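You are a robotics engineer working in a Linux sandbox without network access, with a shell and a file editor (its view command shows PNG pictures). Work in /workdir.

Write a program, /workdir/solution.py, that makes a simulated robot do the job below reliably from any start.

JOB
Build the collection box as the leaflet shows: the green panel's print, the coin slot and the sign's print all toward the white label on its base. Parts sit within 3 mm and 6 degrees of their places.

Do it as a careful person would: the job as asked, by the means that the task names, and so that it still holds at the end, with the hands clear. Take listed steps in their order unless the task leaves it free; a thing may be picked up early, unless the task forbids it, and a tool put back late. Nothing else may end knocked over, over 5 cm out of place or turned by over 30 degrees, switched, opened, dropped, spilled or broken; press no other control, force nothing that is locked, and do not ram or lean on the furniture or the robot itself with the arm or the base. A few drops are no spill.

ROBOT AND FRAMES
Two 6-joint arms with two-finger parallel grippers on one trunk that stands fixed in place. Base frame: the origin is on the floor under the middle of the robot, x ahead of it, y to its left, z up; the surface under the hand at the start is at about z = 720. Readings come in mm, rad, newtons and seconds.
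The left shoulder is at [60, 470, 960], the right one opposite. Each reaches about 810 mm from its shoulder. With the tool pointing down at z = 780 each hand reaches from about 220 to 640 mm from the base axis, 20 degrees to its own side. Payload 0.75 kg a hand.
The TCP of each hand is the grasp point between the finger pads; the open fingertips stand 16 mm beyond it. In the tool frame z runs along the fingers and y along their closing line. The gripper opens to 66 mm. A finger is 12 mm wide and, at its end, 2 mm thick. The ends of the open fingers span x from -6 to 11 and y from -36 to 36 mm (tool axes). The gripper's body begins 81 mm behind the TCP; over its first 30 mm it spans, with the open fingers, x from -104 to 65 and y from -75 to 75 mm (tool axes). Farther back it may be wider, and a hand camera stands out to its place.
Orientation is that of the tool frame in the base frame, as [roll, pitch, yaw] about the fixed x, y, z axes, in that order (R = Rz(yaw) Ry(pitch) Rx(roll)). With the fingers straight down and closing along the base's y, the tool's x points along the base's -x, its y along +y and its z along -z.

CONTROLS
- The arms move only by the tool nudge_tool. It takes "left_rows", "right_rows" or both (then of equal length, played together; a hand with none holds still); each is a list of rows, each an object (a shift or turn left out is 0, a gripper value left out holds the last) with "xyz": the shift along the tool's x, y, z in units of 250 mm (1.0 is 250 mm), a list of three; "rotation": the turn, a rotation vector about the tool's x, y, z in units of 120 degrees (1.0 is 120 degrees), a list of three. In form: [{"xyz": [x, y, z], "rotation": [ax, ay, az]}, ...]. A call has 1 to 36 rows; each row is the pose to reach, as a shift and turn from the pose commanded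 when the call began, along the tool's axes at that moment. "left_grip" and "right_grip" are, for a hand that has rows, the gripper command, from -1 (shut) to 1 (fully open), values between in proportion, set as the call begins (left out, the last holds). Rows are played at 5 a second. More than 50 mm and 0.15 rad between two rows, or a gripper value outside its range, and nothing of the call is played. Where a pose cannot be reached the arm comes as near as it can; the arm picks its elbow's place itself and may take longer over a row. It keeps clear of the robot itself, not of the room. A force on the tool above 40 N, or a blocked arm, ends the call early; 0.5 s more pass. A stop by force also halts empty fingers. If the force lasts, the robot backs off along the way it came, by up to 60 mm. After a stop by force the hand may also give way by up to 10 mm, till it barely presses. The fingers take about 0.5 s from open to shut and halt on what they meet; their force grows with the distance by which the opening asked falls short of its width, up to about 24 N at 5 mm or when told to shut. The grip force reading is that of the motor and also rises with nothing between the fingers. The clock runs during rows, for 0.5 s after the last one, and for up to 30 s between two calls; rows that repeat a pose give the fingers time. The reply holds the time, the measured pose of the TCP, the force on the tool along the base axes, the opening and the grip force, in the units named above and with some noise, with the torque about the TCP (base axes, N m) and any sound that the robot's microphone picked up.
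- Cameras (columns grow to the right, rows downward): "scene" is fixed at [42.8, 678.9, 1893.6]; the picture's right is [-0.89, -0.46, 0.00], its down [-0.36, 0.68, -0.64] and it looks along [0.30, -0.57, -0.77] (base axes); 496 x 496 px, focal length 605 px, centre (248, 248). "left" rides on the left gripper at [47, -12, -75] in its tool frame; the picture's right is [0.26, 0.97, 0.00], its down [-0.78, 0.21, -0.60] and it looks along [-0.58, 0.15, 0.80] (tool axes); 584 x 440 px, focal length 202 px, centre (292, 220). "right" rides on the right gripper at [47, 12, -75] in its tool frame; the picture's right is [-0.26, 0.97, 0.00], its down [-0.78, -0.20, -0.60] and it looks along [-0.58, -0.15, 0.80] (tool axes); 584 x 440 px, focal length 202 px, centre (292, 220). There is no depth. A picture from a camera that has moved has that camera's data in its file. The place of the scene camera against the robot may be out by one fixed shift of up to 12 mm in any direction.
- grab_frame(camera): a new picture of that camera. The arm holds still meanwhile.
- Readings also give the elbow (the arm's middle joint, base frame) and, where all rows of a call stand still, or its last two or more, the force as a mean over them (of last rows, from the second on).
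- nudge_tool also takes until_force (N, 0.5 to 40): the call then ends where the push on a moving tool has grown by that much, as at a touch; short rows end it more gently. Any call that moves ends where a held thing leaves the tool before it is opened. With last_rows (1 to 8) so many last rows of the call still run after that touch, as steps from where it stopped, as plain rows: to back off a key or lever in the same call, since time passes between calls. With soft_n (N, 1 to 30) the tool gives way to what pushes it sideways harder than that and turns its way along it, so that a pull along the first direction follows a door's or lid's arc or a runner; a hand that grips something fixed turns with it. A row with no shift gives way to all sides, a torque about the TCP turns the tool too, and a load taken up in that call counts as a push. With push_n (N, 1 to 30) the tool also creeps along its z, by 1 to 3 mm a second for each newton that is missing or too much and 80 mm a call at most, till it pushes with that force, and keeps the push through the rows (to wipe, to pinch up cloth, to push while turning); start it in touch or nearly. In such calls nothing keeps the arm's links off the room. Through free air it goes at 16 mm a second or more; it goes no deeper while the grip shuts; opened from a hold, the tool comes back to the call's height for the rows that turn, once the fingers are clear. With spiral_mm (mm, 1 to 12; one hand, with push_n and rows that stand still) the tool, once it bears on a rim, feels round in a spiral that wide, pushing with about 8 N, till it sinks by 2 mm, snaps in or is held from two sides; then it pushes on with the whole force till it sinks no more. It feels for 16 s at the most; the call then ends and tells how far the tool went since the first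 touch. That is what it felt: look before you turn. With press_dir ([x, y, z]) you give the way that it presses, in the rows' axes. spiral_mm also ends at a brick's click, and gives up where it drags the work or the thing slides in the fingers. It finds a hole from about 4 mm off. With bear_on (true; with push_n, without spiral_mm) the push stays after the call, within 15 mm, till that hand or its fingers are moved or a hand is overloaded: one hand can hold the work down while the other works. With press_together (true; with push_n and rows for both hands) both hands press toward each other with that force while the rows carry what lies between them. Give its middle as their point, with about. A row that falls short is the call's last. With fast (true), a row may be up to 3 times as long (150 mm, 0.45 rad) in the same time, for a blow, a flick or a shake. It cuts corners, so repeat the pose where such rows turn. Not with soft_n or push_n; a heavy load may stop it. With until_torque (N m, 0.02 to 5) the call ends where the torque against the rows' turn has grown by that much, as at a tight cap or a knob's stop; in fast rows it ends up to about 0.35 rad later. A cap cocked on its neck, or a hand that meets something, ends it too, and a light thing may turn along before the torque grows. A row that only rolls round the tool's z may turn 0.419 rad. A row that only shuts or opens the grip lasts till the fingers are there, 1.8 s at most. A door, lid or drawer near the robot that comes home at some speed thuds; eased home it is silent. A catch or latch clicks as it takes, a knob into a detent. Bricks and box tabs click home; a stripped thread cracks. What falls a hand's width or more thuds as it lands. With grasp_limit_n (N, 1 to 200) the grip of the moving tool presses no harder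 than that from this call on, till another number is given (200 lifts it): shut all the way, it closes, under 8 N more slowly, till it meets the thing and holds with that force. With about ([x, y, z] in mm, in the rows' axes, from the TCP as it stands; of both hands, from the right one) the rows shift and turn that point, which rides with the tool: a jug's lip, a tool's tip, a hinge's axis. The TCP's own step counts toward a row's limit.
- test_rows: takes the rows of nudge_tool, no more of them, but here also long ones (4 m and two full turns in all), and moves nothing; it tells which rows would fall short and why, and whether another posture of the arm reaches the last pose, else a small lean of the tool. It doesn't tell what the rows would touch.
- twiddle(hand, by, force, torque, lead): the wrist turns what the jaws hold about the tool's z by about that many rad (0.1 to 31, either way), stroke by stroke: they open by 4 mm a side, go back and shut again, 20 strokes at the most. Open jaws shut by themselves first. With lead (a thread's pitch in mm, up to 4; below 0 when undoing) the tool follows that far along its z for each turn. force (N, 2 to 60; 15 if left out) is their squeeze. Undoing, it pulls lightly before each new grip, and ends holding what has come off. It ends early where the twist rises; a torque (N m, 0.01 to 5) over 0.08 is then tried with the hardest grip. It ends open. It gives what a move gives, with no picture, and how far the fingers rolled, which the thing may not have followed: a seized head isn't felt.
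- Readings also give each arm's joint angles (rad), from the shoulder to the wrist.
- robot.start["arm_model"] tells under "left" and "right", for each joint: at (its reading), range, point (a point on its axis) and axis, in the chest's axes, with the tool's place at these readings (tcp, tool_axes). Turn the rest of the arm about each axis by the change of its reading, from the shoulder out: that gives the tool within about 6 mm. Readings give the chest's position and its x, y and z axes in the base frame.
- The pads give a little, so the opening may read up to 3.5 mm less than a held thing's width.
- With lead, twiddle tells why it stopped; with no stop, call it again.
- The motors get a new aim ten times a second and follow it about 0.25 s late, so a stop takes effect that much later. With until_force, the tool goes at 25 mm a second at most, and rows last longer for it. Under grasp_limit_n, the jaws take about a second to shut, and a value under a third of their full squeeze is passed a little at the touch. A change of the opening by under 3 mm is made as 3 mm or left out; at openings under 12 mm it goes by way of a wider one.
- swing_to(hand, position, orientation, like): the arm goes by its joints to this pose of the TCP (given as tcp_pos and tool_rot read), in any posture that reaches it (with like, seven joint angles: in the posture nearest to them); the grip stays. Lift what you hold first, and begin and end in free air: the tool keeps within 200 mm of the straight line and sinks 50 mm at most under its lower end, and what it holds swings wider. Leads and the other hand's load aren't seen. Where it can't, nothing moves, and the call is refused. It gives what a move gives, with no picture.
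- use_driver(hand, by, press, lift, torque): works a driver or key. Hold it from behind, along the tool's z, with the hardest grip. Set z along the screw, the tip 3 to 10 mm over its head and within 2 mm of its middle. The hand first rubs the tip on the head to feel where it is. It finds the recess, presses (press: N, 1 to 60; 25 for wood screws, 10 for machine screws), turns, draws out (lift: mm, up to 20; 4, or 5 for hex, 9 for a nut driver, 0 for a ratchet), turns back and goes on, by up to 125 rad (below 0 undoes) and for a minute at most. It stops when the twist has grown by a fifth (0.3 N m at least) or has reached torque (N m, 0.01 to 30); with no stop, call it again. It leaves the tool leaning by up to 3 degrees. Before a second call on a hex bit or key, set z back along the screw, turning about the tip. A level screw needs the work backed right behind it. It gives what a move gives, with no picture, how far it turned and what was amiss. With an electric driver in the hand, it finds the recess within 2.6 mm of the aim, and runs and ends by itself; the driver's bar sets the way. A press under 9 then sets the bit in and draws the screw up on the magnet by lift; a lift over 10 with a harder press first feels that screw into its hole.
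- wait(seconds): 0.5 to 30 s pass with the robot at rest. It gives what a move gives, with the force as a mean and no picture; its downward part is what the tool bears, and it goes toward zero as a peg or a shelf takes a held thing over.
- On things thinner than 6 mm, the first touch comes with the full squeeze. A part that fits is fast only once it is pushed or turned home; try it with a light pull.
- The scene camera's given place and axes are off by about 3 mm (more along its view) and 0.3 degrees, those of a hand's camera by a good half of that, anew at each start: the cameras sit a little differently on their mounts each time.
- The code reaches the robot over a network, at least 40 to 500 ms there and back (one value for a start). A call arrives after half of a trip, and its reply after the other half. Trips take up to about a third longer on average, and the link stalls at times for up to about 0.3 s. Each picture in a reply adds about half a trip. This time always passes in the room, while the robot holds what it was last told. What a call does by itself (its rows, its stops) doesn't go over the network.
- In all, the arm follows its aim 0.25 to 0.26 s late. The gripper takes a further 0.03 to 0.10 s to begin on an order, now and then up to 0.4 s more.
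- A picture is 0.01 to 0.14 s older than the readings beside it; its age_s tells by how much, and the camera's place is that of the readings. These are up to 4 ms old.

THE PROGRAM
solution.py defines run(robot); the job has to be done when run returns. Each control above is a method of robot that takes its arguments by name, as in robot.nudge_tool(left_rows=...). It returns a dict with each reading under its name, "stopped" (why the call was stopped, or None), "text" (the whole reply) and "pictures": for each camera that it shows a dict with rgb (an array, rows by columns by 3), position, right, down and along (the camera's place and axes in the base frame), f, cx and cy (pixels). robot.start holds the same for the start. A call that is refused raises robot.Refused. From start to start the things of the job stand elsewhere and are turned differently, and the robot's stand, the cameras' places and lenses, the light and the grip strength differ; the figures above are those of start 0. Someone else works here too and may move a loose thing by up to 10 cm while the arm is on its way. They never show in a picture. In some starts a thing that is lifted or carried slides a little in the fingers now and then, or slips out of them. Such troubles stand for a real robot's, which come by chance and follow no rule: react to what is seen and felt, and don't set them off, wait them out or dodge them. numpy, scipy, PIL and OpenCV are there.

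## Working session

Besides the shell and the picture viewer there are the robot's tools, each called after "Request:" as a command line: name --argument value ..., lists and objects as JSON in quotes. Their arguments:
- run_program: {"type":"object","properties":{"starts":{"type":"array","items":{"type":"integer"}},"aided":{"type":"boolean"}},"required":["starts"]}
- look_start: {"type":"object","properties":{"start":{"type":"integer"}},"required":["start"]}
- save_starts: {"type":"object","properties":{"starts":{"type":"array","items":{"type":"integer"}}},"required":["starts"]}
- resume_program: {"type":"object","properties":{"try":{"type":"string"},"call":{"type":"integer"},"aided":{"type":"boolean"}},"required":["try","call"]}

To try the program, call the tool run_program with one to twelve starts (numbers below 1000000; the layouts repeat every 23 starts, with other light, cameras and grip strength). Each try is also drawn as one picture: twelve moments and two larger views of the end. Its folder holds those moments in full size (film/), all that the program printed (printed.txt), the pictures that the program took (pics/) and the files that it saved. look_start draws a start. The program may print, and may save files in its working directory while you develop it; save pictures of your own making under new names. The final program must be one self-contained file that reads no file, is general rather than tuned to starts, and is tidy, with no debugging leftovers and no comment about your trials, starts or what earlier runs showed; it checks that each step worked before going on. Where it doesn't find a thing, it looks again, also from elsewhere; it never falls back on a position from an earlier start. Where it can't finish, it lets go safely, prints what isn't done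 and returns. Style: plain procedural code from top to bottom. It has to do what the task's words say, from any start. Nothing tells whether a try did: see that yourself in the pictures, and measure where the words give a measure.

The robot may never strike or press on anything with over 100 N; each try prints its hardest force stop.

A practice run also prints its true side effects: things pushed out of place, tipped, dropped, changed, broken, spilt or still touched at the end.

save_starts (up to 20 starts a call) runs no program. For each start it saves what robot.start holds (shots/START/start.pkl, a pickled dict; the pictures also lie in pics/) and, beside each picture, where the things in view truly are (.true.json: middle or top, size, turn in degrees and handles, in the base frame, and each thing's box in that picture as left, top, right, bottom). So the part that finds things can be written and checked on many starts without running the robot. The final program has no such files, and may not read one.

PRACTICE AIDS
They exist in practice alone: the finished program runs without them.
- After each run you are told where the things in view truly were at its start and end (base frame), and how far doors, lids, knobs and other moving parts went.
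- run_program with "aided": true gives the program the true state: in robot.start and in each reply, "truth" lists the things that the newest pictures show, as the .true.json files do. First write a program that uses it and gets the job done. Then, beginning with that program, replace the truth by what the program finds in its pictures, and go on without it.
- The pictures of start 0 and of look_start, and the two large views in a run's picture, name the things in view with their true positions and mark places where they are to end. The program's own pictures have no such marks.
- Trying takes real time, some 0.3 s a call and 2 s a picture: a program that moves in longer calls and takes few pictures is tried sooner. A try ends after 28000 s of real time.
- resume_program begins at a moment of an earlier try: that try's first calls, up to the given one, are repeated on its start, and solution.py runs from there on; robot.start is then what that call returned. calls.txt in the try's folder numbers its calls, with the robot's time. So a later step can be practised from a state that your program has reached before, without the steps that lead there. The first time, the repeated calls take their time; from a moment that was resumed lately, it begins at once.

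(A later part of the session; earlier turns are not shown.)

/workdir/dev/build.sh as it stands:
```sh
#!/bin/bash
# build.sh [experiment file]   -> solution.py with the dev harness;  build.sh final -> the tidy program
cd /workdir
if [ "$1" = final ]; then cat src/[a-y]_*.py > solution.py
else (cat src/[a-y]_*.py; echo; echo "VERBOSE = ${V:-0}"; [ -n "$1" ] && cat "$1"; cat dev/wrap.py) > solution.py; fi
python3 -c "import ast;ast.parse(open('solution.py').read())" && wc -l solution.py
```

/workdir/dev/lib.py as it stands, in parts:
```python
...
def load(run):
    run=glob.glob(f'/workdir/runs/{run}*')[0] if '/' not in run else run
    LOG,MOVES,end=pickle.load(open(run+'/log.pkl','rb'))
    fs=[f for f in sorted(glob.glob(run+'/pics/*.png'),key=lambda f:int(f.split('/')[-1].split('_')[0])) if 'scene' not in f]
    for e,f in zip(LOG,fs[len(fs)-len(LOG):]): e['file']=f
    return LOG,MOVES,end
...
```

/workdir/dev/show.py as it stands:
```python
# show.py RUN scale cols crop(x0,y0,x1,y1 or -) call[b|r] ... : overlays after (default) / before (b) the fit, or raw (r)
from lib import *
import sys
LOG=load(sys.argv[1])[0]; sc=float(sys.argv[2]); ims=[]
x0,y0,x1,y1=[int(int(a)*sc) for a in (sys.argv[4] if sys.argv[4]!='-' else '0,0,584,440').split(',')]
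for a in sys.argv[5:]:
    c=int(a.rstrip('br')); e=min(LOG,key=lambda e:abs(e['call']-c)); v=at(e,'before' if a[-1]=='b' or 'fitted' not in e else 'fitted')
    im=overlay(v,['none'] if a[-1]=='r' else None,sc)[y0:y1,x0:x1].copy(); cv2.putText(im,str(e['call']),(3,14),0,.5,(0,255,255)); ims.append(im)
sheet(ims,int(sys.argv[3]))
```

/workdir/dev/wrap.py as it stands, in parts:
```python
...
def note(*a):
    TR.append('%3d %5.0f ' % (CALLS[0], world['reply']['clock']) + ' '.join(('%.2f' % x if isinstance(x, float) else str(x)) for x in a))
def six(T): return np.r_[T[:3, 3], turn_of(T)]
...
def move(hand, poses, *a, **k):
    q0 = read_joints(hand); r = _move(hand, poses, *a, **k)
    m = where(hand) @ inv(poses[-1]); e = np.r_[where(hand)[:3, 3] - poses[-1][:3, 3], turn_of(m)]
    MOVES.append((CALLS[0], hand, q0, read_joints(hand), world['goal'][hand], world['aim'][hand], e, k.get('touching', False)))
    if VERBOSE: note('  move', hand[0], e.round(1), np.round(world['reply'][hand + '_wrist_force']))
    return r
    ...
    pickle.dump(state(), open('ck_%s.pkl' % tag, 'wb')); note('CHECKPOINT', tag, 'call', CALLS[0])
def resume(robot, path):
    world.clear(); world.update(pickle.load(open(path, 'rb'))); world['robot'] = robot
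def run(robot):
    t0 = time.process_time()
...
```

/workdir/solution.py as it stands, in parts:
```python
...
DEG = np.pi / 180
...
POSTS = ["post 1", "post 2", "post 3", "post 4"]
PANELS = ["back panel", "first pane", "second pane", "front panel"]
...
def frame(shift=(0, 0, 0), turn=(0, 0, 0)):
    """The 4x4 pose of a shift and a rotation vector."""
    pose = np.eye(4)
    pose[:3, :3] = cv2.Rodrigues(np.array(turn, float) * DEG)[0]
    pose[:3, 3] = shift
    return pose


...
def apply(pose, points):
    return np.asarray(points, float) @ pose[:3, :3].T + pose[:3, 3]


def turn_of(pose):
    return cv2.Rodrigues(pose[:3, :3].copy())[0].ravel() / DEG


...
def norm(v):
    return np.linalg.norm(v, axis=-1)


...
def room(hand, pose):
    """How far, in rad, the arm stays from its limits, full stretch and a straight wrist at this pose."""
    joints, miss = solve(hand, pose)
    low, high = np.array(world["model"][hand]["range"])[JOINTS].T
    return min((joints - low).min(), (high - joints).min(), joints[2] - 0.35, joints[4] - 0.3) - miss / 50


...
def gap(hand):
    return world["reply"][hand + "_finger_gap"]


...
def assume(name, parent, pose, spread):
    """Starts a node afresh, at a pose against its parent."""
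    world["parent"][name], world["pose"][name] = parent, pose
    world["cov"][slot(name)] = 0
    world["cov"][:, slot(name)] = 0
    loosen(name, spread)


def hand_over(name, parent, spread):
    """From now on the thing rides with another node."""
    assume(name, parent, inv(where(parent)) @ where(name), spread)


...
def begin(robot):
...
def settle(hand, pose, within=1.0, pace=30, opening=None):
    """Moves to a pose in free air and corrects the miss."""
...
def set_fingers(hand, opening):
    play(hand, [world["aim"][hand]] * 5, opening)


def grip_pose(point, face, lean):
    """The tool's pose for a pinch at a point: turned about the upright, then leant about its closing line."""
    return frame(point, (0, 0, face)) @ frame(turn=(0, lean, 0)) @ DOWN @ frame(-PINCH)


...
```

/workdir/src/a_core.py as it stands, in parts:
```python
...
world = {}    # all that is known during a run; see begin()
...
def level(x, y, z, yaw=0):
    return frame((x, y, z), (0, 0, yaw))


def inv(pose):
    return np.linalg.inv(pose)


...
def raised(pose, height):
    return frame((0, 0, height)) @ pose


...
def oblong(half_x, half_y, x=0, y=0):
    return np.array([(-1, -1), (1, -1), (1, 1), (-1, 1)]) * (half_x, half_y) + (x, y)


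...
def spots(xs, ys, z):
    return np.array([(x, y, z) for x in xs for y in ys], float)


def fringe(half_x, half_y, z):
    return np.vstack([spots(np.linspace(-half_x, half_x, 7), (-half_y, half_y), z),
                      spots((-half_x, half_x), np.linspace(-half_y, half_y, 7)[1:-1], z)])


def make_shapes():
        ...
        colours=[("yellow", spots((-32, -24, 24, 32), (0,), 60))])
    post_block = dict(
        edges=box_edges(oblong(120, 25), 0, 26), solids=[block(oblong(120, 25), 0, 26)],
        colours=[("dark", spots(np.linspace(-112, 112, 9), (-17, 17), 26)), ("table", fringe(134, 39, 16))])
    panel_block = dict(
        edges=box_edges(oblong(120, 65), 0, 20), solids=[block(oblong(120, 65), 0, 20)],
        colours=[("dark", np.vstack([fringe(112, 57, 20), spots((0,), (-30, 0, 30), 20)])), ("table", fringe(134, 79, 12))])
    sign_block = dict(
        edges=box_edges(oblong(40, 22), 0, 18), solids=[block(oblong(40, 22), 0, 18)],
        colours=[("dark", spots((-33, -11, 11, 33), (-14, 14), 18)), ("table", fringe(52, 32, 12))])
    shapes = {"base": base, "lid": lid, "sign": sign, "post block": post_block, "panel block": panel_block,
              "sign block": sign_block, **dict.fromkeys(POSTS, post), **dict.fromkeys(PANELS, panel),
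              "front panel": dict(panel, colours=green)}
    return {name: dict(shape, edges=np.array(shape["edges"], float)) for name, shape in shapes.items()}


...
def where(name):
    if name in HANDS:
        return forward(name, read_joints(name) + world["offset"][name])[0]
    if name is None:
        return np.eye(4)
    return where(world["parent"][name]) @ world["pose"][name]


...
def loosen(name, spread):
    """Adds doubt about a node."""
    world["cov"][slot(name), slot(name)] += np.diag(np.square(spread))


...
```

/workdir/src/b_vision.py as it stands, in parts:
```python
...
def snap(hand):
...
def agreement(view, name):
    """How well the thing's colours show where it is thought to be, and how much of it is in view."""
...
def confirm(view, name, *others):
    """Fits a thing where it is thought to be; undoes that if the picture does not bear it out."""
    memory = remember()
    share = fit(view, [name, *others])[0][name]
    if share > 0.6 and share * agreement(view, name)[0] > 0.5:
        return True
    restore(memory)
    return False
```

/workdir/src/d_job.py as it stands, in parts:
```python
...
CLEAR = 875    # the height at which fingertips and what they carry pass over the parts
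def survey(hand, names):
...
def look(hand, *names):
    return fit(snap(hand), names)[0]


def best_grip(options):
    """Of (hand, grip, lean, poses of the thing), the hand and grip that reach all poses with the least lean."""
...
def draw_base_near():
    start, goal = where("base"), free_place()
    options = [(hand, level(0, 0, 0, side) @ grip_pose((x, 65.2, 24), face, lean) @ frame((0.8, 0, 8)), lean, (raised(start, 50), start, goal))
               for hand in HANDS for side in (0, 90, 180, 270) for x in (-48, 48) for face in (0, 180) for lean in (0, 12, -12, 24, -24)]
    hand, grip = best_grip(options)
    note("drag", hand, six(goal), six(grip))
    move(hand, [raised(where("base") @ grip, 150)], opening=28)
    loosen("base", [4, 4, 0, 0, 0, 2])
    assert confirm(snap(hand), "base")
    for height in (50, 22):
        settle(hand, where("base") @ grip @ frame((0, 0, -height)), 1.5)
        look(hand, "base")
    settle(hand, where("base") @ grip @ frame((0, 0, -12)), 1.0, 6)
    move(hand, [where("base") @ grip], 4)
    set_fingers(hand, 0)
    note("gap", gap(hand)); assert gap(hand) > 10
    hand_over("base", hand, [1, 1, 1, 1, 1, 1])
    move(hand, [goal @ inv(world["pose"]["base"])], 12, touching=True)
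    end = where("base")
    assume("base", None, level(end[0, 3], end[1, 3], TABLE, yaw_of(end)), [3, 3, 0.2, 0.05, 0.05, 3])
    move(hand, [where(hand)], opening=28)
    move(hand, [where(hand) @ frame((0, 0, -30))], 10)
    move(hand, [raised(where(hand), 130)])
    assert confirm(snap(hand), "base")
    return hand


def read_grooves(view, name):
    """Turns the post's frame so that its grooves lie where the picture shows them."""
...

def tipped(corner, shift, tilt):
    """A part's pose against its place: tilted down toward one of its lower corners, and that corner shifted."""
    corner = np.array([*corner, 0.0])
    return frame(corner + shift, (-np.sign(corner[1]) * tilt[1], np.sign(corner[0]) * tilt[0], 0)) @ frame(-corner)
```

```bash
cd /workdir/runs; cut -c1-400 011_start0/trace.txt | grep -v "post block=" | head -48; cd ../dev; python3 show.py 011 1.5 2 0,0,584,330 44 48 76 80
```

```text
  2     3 detect base True [536.46 -57.19 720.    -0.     0.   -49.11]
  2     3 detect lid True [473.41 144.3  720.    -0.     0.   -87.72]
  2     3 fit l base=0.92(0.1) col 0.96/0.9
  5    10 detect post block True [ 357.62 -323.27  720.      0.     -0.    -75.36]
  5    10 detect panel block True [ 559.45 -391.87  720.01    0.     -0.    -83.22]
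  5    10 fit r base=0.95(26.0) col 0.95/1.0
  5    10 drag right [385.   -80.   720.     0.     0.   -52.92] [ 45.3 -65.2  32.  180.   -0.    0. ]
  7    19 fit r base=0.96(5.9) col 0.97/0.7
  9    22 fit r base=0.97(1.5)
 11    24 fit r base=0.96(0.4)
 17    34 gap 13.70
 22    43 fit r base=0.94(1.0) col 0.99/0.7
 24    46 post 1 stand [ -90.08    0.33    6.01    0.2     0.31 -179.75] grip [ -3.74   0.    66.33 179.56  -0.   -12.56]
 35    68 gap 19.20
 38    73 fit r post 1=0.95(1.0)
 38    73 in hand [-1.14  1.1  -1.62  1.1  -0.58  0.28]
 40    79 fit r base=0.95(1.8) post 1=0.44(0.1)
 42    82 fit r base=0.96(0.9) post 1=0.42(0.0) col 1.00/0.0
 47    89 fit r base=0.96(0.9) post 1=0.45(0.1)
 47    89 hover [-1.6 -1.8 22.9 -4.7  4.6 -0.2]
 49    92 CHECKPOINT 1 call 49
 51    94 fit r base=0.96(0.4) post 1=0.79(0.9)
 51    94 step [(2.5, -4, 5)] [-4.1 -2.2 20.2 -5.2  5.5 -0.1] [-4.4 -3.2 19.9 -6.1  5.8 -0.1]
 53    97 fit r base=0.97(0.6) post 1=0.93(1.9)
 53    97 step [(-4, -6, 5)] [ 0.5  0.6 20.1 -5.6  5.9 -0.1] [-0.3  0.1 17.7 -5.7  5.7  0. ]
 55    99 fit r base=0.96(0.6) post 1=0.94(0.5)
 55    99 step [(-2, -12, 5)] [-0.6 -0.4 13.7 -5.4  5.6 -0.2] [-0.7 -0.3 13.8 -5.8  5.8 -0.2]
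 57   105 fit r base=0.96(0.4) post 1=0.92(0.3)
 57   105 step [(0, -16, 0), (0, -26, 0)] [-2.  -0.4  1.6 -0.1  0.5  0. ] [-1.3  0.3  1.3  0.2 -0.5  0.2]
 58   109 ['clock: 108.9', 'right_wrist_force: [-6.0, -8.1, 15.4]', 'right_mean force: [-6.1, -9.16, 13.43]', 'right_ft_torque: [-0.3, 0.26, 0.06]', 'right_finger_gap: 19.1', 'right_finger_force: 23.4', "right joints allow a turn about the tool's z of: [2.618, -3.316]"]
 59   109 fit r base=0.96(0.8) post 1=0.73(0.1)
 59   109 pushed [-3.4  0.   1.1  0.1 -0.1  0.3]
 62   114 fit r base=0.97(1.0) post 1=0.71(1.3)
 62   114 left [  1.8   1.2 -12.6   0.8  -1.8  -0.7]
 65   120 post 2 stand [-30.04   0.21   6.03   0.13  -0.23 -89.86] grip [ -0.    -6.    66.   127.28 127.28   0.  ]
 73   132 gap 19.20
 76   136 fit r post 2=0.90(0.4)
 76   136 in hand [-0.12  0.51 -0.82  0.09 -0.14 -0.06]
 78   141 fit r base=0.94(1.4) post 2=0.90(0.2)
 80   144 fit r base=0.95(1.1) post 2=0.90(0.1) col 0.40/0.0
Traceback (most recent call last):
  File "solution.py", line 870, in run
    _run(Proxy(robot))
    ~~~~^^^^^^^^^^^^^^
  File "solution.py", line 810, in run
    for name, i in zip(POSTS, order): one_post(name, PL[i])
                                      ~~~~~~~~^^^^^^^^^^^^^
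  File "solution.py", line 789, in one_post
```

View /workdir/dev/m.png

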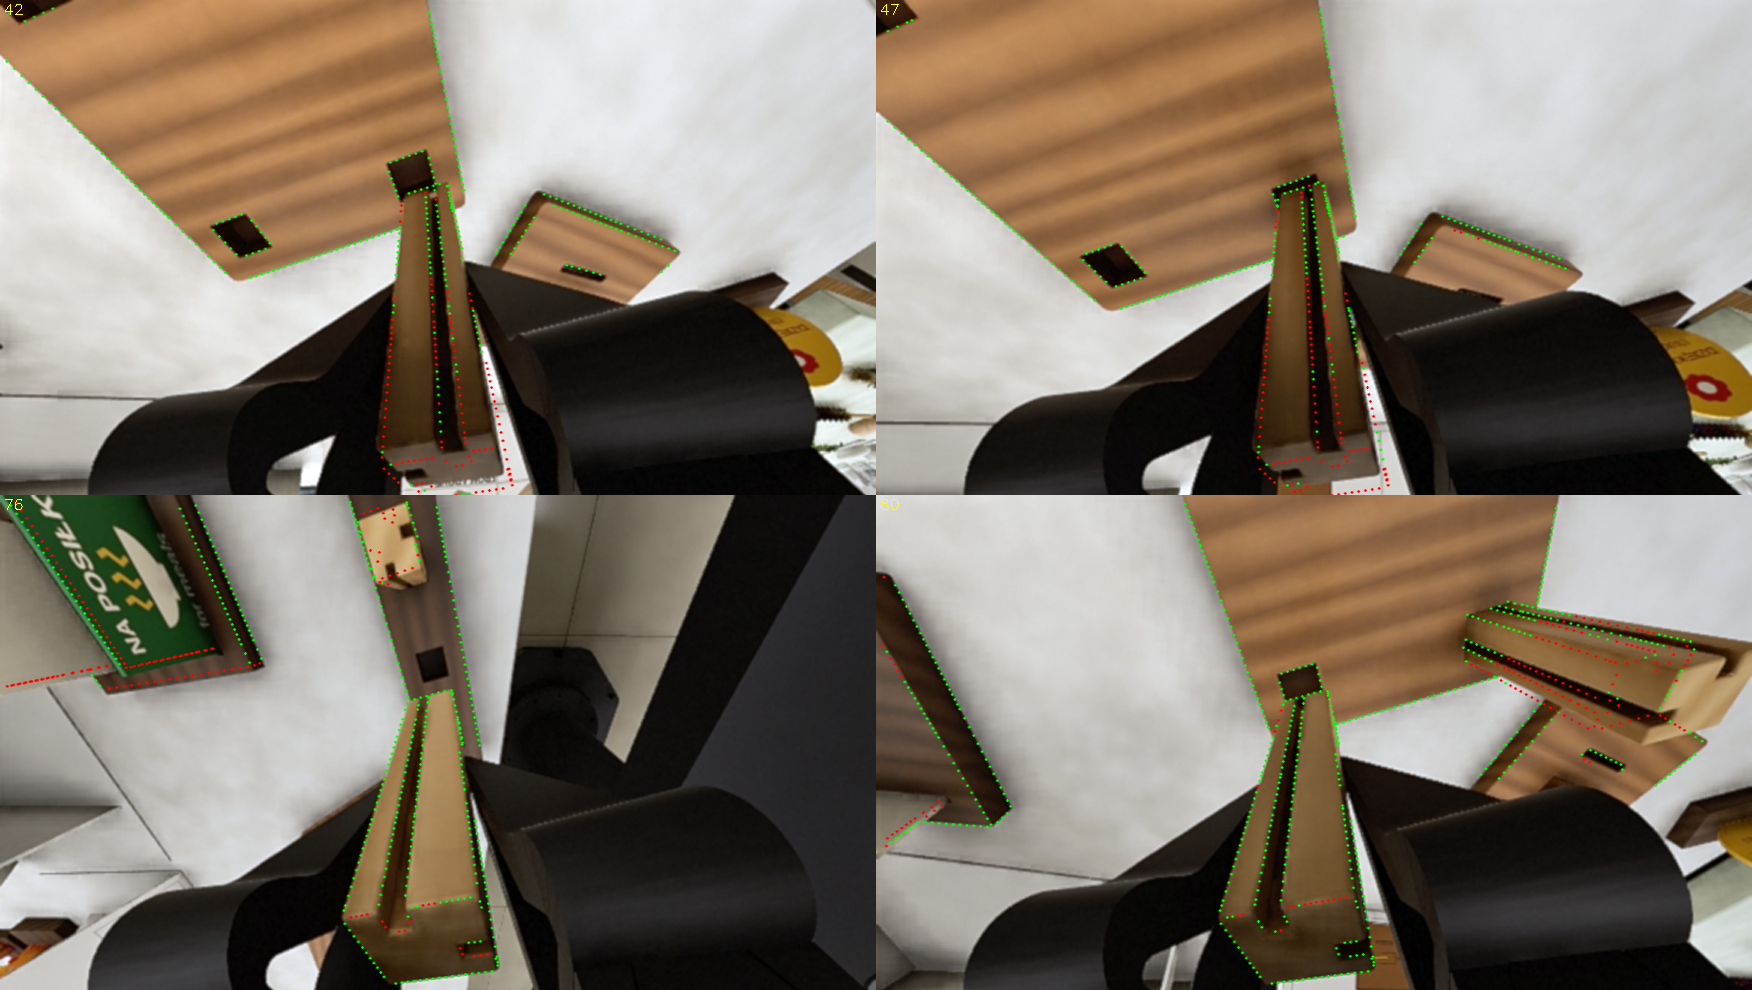

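```bash
cd /workdir/runs; head -12 011_start0/calls.txt | cut -c1-150; sed -n 55,66p 011_start0/calls.txt | cut -c1-150; wc -l 011_start0/calls.txt; ls 011_start0
```

```text
1 3.1 s nudge_tool
2 3.5 s grab_frame
3 7.7 s nudge_tool
4 10.2 s nudge_tool
5 10.5 s grab_frame
6 19.4 s nudge_tool
7 19.7 s grab_frame
8 22.0 s nudge_tool
9 22.3 s grab_frame
10 23.9 s nudge_tool
11 24.2 s grab_frame
12 26.1 s nudge_tool
55 99.5 s grab_frame
56 105.1 s nudge_tool
57 105.5 s grab_frame
58 108.9 s nudge_tool
59 109.2 s grab_frame
60 110.9 s nudge_tool
61 113.5 s nudge_tool
62 113.8 s grab_frame
63 115.4 s nudge_tool
64 120.3 s nudge_tool
65 120.6 s grab_frame
66 122.2 s nudge_tool
80 011_start0/calls.txt
calls.txt
ck_1.pkl
film
film.png
log.pkl
pics
printed.txt
solution.py
trace.txt
```

```bash
cd /workdir; python3 - <<'E'
s=open('dev/wrap.py').read()
s=s.replace('''def resume(robot, path):
    world.clear(); world.update(pickle.load(open(path, 'rb'))); world['robot'] = robot
''','''def resume(robot, run, call):
    e = [e for e in pickle.load(open('/workdir/runs/%s/log.pkl' % run, 'rb'))[0] if e['call'] == call][0]
    world.clear(); world.update(e.get('fitted', e['before'])); world['robot'] = robot; CALLS[0] = call
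''')
open('dev/wrap.py','w').write(s)
s=open('src/a_core.py').read()
s=s.replace('oblong(40, 22)','oblong(40, 25)').replace('spots((-33, -11, 11, 33), (-14, 14), 18)), ("table", fringe(52, 32, 12)','spots((-33, -11, 11, 33), (-17, 17), 18)), ("table", fringe(52, 37, 12)')
open('src/a_core.py','w').write(s)
E
cat > dev/x3.py <<'E'
def rel(name, place): return six(inv(where("base") @ place) @ where(name)).round(1)
def run(robot):
    resume(robot, '011_start0', 59); hand = 'right'; name = 'post 1'; place = level(-48, 48, 8, 270)
    def see(tag):
        loosen("base", [1, 1, 1, .5, .5, .5]); loosen(name, [1, 1, 1, 2, 2, .7]); look(hand, "base", name); note(tag, rel(name, place), six(where('base')).round(1), world['reply']['right_wrist_force'])
    see('start'); p = where(hand)
    for h in (10, 18, 26):
        move(hand, [raised(p, h)], 3, touching=True); see(h)
E
cd dev; ./build.sh dev/x3.py
```

```text
839 solution.py
```

Request:
resume_program --try "011_start0" --call 59

```text
start 0: the program ran to its end; ended at 118 s after 7 calls; force stops 0; side effects: alms post0 is still touched; picture: runs/012_start0/film.png
truly, at the start (base frame, mm): collection box base middle [518.0, -82.0, 732.0], turned -53.0 degrees; grooved post middle [325.0, -234.0, 784.0], turned 105.0 degrees; grooved post middle [340.0, -292.0, 784.0], turned -165.0 degrees; grooved post middle [356.0, -350.0, 784.0], turned 105.0 degrees; grooved post middle [371.0, -408.0, 784.0], turned 15.0 degrees; front panel middle [511.0, -339.0, 775.0], turned -82.0 degrees; side pane middle [529.0, -462.0, 775.0], turned -82.0 degrees; back panel middle [600.0, -326.0, 775.0], turned -82.0 degrees; side pane middle [614.0, -449.0, 775.0], turned -82.0 degrees; slotted lid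 middle [469.0, 123.0, 738.0], turned -92.0 degrees; egg-shaped sign middle [441.0, 325.0, 776.0], turned -54.0 degrees; post block middle [348.0, -321.0, 733.0], turned -75.0 degrees; panel block middle [562.0, -394.0, 730.0], turned -82.0 degrees; cross arm middle [540.0, -600.0, 771.0], turned 0.0 degrees; branch stand middle [540.0, -600.0, 759.0], turned -90.0 degrees; candelabrum stem middle [470.0, -685.0, 772.0], turned -90.0 degrees
truly, at the end (base frame, mm): collection box base middle [391.0, -96.0, 732.0], turned -55.0 degrees; grooved post middle [405.0, -28.0, 789.0], turned -145.0 degrees; grooved post middle [340.0, -292.0, 784.0], turned -165.0 degrees; grooved post middle [355.0, -350.0, 784.0], turned 105.0 degrees; front panel middle [511.0, -339.0, 775.0], turned -82.0 degrees; side pane middle [529.0, -462.0, 775.0], turned -82.0 degrees; back panel middle [600.0, -326.0, 775.0], turned -82.0 degrees; side pane middle [614.0, -449.0, 775.0], turned -82.0 degrees; slotted lid middle [469.0, 123.0, 738.0], turned -92.0 degrees; egg-shaped sign middle [441.0, 325.0, 776.0], turned -54.0 degrees; post block middle [348.0, -321.0, 733.0], turned -75.0 degrees; sign block middle [443.0, 326.0, 729.0], turned -54.0 degrees; collection box leaflet middle [757.0, 171.0, 853.0], turned -88.0 degrees; panel block middle [562.0, -394.0, 730.0], turned -82.0 degrees; rooster cart leaflet middle [771.0, -270.0, 853.0], turned 90.0 degrees
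```

```bash
cd /workdir/runs; cut -c1-200 $(ls -d 012*)/trace.txt
```

```text
 60   109 fit r base=0.96(0.0) post 1=0.92(1.2)
 60   109 start [-1.7  0.2 -0.7  0.3 -2.1  0.5] [392.2 -86.2 720.    0.1   0.1 -54.7] [-6.0, -8.1, 15.4]
 62   112 fit r base=0.96(1.4) post 1=0.95(0.6)
 62   112 10 [-0.6  0.1  0.3  0.3 -2.5  0.5] [391.6 -87.3 720.5   0.1  -0.  -54.7] [-7.1, -11.1, 0.6]
 64   114 fit r base=0.96(1.7) post 1=0.95(0.1)
 64   114 18 [-0.4  0.2  0.3  0.5 -2.7  0.5] [390.7 -88.5 720.6   0.1   0.1 -54.6] [-0.5, -2.7, -3.2]
 66   117 fit r base=0.97(3.2) post 1=0.95(0.5)
 66   117 26 [-0.1  0.4  1.9  0.8 -3.   0.5] [389.2 -90.9 720.8   0.3  -0.1 -54.6] [-1.0, -0.5, -5.4]
 66   117 END cpu 0.48 {'left': array([ 1.1, -0.8,  0.5, -0.9, -0.7, -2. ]), 'right': array([-0.4,  0.6, -1.4,  2.1,  2.1, -1.3])}
```

```bash
cd /workdir
python3 - <<'E'
s=open('src/b_vision.py').read()
s=s.replace("    if share > 0.6 and share * agreement(view, name)[0] > 0.5:","    if share > 0.82 or share > 0.55 and agreement(view, name)[0] > 0.7:")
open('src/b_vision.py','w').write(s)
s=open('dev/build.sh').read()
s=s.replace("then cat src/[a-y]_*.py > solution.py","then cat src/[a-y]_*.py | grep -v '#DEV$' > solution.py")
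open('dev/build.sh','w').write(s)
s=open('src/d_job.py').read()
s=s.replace('''    note("drag", hand, six(goal), six(grip))''','''    note("drag", hand, six(goal), six(grip))  #DEV''')
a=s.index('def tipped(')
s=s[:a]+'''# ---------------------------------------------------------------- the parts

SOCKETS = [level(-48, -48, 8, 0), level(48, -48, 8, 90), level(48, 48, 8, 180), level(-48, 48, 8, 270)]
IN_HAND = [1, 1, 1, 1.5, 1.5, 0.7]          # how much a held part may have shifted between two looks
SEATED = [0.3, 0.3, 0.2, 0.2, 0.2, 1]       # how far a part that is home may lie from its place

# For each kind of part: the point of the pinch, the part's thickness there, the opening to come with,
# how deep it goes into its seat, its half sizes there, and by how many degrees it is tilted to go in.
KINDS = {"post": dict(pinch=(-2.5, -2.5, 50), thick=20, opening=38, depth=16, half=(10, 10), tilt=(5, 5)),
         "panel": dict(pinch=(0, 0, 55), thick=3, opening=24, depth=100, half=(42.5, 1.5), tilt=(6, 6)),
         "lid": dict(pinch=(0, 3.8, 24), thick=22, opening=44, depth=8, half=(58, 58), tilt=(2, 2)),
         "sign": dict(pinch=(0, 0, 68), thick=4, opening=26, depth=13, half=(18, 2), tilt=(6, 6))}


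def kind_of(name):
    return KINDS["post" if name in POSTS else "panel" if name in PANELS else name]


def holder_of(name):
    """The thing on the table that the part stands in, or the part itself."""
    return world["parent"][name] or name


def grips_for(name):
    """The pinches that suit a part, each with its lean; posts are pinched across their row."""
    grips = []
    for face in (0, 90, 180, 270) if name in POSTS else (0, 180):
        if name not in POSTS or abs((world["pose"][name] @ level(0, 0, 0, face))[0, 0]) > 0.7:
            point = np.array(kind_of(name)["pinch"], float)
            if name in POSTS:
                point[1 - face // 90 % 2] = 0
            grips += [(grip_pose(point, face, lean), lean) for lean in (0, 8, -8, 15, -15, 22, -22, 30, -30)]
    return grips


def deviation(name, place):
    """The part's shift and turn from its place on the base."""
    pose = inv(where("base") @ place) @ where(name)
    return pose[:3, 3], turn_of(pose)


def take(hand, name, place):
    kind, holder = kind_of(name), holder_of(name)
    if name in POSTS:
        above = [where(holder) @ grip_pose(world["pose"][name][:3, 3] + (0, 0, 150), face, 0) for face in (0, 180)]
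        move(hand, [max(above, key=lambda pose: room(hand, pose))], opening=kind["opening"])
        loosen(holder, [4, 4, 0, 0, 0, 2])
        view = snap(hand)
        assert confirm(view, holder)
        read_grooves(view, name)
    target = where("base") @ place
    poses = [raised(where(name), CLEAR - 20 - where(name)[2, 3]), where(name), target, raised(target, kind["depth"] + 25)]
    grip = best_grip([(hand, grip, lean, poses) for grip, lean in grips_for(name)])[1]
    note(name, "grip", six(grip), [round(room(hand, p @ grip), 2) for p in poses])  #DEV
    hover = CLEAR - 10 - (where(name) @ grip)[2, 3] + 16
    move(hand, [raised(where(name) @ grip, hover)], opening=kind["opening"])
    loosen(holder, [4, 4, 0, 0, 0, 2])
    assert confirm(snap(hand), holder, *[name][:name != holder])
    settle(hand, raised(where(name) @ grip, 14), 1.5, 15)
    look(hand, *{name, holder})
    settle(hand, where(name) @ grip, 1.2, 5)
    set_fingers(hand, 0)
    note("gap", gap(hand))  #DEV
    assert abs(gap(hand) - kind["thick"] + 1) < 2
    hand_over(name, hand, [1, 1, 0.5, 2, 1, 1])
    start = where(hand)
    move(hand, [raised(start, 26)], 6, touching=True)
    move(hand, [raised(start, CLEAR - 20 - where(name)[2, 3] + 26)])
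    look(hand, name)
    note("in hand", six(grip @ world["pose"][name]))  #DEV


def watch(hand, name, shift=1.0):
    """Measures the held part and the box in one picture."""
    loosen(name, IN_HAND)
    loosen("base", np.array([1, 1, 0, 0, 0, 0.5]) * shift)
    standing = [post for post in POSTS if world["parent"][post] == "base"]
    for post in standing:
        assume(post, "base", world["place"][post], SEATED)
    return look(hand, "base", name, *standing)


def poised(name, place, lead, inset, height, tilt, swing=0):
    """The tool's pose that holds a part over its seat, tilted down toward its lead corner.

    That corner lies by inset inside the seat's corner, at a height over the seat's rim,
    and the part is swung about it so that its other end goes that far toward the lead side.
    """
    kind = kind_of(name)
    corner = np.r_[lead * kind["half"], 0]
    angles = lead * kind["tilt"] * tilt
    pose = frame(corner + (*(-lead * inset), kind["depth"] + height), (0, 0, -lead.prod() * swing / kind["half"][0] / 2 / DEG))
    return where("base") @ place @ pose @ frame(turn=(-angles[1], angles[0], 0)) @ frame(-corner) @ inv(world["pose"][name])


def insert(hand, name, place):
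    kind = kind_of(name)
    shoulder = apply(world["chest"], world["model"][hand]["point"][1])
    lead = np.sign(apply(inv(where("base") @ place), shoulder)[:2])
    if name in POSTS:
        inset = 2.5
        stages = [[(2.5, -4, 1), (-4, -6, 1), (-2, -11, 1)], [(0, -14, 0), (0, -23, 0)]]
    else:
        inset = np.array([2.2, 1.2])
        stages = [[(inset, -4, 1)], [((2.2, -7), -5, 1)], [((-1.5, 0), -6, 1, -1.5)], [((-1.5, 0), -13, 1, -1.5)], [((-1.5, 0), -14, 1, 7)],
                  [((0, 0), -22, 0.5)], [(0, -30, 0)], [(0, -107, 0)]]
    over = max(25, CLEAR - 20 - (where("base") @ place)[2, 3] - kind["depth"])
    move(hand, [poised(name, place, lead, inset, over, 1)])
    watch(hand, name, 3)
    if over > 30:
        move(hand, [poised(name, place, lead, inset, 25, 1)], 15)
    settle(hand, poised(name, place, lead, inset, 7, 1), 1.5, 6)
    watch(hand, name)
    settle(hand, poised(name, place, lead, inset, 3, 1), 0.9, 3)
    note("hover", lead, *deviation(name, place))  #DEV
    for stage in stages:
        move(hand, [poised(name, place, lead, *step) for step in stage], 2 if stage[-1][1] > -50 else 6, touching=True)
        watch(hand, name)
        note("   stage", stage[-1], *[np.round(d, 1) for d in deviation(name, place)], six(where("base"))[[0, 1, 5]].round(1))  #DEV
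    assert deviation(name, place)[0][2] < 3
    hand_over(name, "base", SEATED)
    move(hand, [where(hand)], opening=kind["opening"])
    move(hand, [raised(where(hand), CLEAR + 10 - where(hand)[2, 3])], 15)
    assume(name, "base", place, [1, 1, 1, 0.7, 0.7, 1.5])
    loosen("base", [1, 1, 0, 0, 0, 0.5])
    look(hand, "base", name)
    note("left", *deviation(name, place))  #DEV
    assume(name, "base", place, SEATED)
'''
open('src/d_job.py','w').write(s)
E
cat > dev/x2.py <<'E'
def run(robot):
    begin(robot)
    survey("left", ["base", "lid"]); move("left", [grip_pose((330, 250, 1000), 0, -10)]); survey("right", ["post block", "panel block"])
    hand = draw_base_near()
    if hand == "left": move("left", [grip_pose((330, 250, 1000), 0, -10)])
    world["place"] = dict(zip(POSTS, sorted(SOCKETS, key=lambda s: -norm((where("base") @ s)[:2, 3] - (60, -470)))))
    world["place"].update(zip(PANELS, [level(0, 50.5, 24), level(-50.5, 0, 24, 90), level(50.5, 0, 24, 90), level(0, -50.5, 24)]))
    for name in POSTS + PANELS:
        take("right", name, world["place"][name]); insert("right", name, world["place"][name])
E
cd dev; ./build.sh dev/x2.py
```

```text
964 solution.py
```

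Request:
run_program --starts '[0]'

```text
start 0: the program ran to its end; ended at 32 s after 15 calls; force stops 0; side effects: none; picture: runs/013_start0/film.png
truly, at the start (base frame, mm): collection box base middle [518.0, -82.0, 732.0], turned -53.0 degrees; grooved post middle [325.0, -234.0, 784.0], turned 105.0 degrees; grooved post middle [340.0, -292.0, 784.0], turned -165.0 degrees; grooved post middle [356.0, -350.0, 784.0], turned 105.0 degrees; grooved post middle [371.0, -408.0, 784.0], turned 15.0 degrees; front panel middle [511.0, -339.0, 775.0], turned -82.0 degrees; side pane middle [529.0, -462.0, 775.0], turned -82.0 degrees; back panel middle [600.0, -326.0, 775.0], turned -82.0 degrees; side pane middle [614.0, -449.0, 775.0], turned -82.0 degrees; slotted lid middle [469.0, 123.0, 738.0], turned -92.0 degrees; egg-shaped sign middle [441.0, 325.0, 776.0], turned -54.0 degrees; post block middle [348.0, -321.0, 733.0], turned -75.0 degrees; panel block middle [562.0, -394.0, 730.0], turned -82.0 degrees; cross arm middle [540.0, -600.0, 771.0], turned 0.0 degrees; branch stand middle [540.0, -600.0, 759.0], turned -90.0 degrees; candelabrum stem middle [470.0, -685.0, 772.0], turned -90.0 degrees
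truly, at the end (base frame, mm): collection box base middle [566.0, -64.0, 732.0], turned -53.0 degrees; grooved post middle [325.0, -234.0, 784.0], turned 105.0 degrees; grooved post middle [340.0, -292.0, 784.0], turned -165.0 degrees; grooved post middle [356.0, -350.0, 784.0], turned 105.0 degrees; grooved post middle [371.0, -408.0, 784.0], turned 15.0 degrees; front panel middle [511.0, -339.0, 775.0], turned -82.0 degrees; side pane middle [529.0, -462.0, 775.0], turned -82.0 degrees; back panel middle [600.0, -326.0, 775.0], turned -82.0 degrees; side pane middle [614.0, -449.0, 775.0], turned -82.0 degrees; slotted lid middle [469.0, 123.0, 738.0], turned -92.0 degrees; egg-shaped sign middle [441.0, 325.0, 776.0], turned -54.0 degrees; post block middle [348.0, -321.0, 733.0], turned -75.0 degrees; panel block middle [562.0, -394.0, 730.0], turned -82.0 degrees; rooster cart leaflet middle [771.0, -270.0, 853.0], turned 90.0 degrees; sign block middle [443.0, 326.0, 729.0], turned -54.0 degrees; collection box leaflet middle [757.0, 171.0, 853.0], turned -88.0 degrees
Traceback (most recent call last):
  File "solution.py", line 959, in run
    _run(Proxy(robot))
    ~~~~^^^^^^^^^^^^^^
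  File "solution.py", line 894, in run
    hand = draw_base_near()
  File "solution.py", line 738, in draw_base_near
    note("gap", gap(hand)); assert gap(hand) > 10
                                   ^^^^^^^^^^^^^^
AssertionError
```

```bash
cd /workdir/runs; cut -c1-170 $(ls -d 013*)/trace.txt | grep -v " fit " | tail -n +6 | head -80
```

```text
 15    32 gap 0.00
Traceback (most recent call last):
  File "solution.py", line 959, in run
    _run(Proxy(robot))
    ~~~~^^^^^^^^^^^^^^
  File "solution.py", line 894, in run
    hand = draw_base_near()
  File "solution.py", line 738, in draw_base_near
    note("gap", gap(hand)); assert gap(hand) > 10
                                   ^^^^^^^^^^^^^^
AssertionError

 15    32 END cpu 4.26 {'left': array([ 1.1, -0.6,  0.1, -0.9, -0.7, -2. ]), 'right': array([-0.7,  0.3, -0.3,  2. ,  1.2, -1. ])}
```

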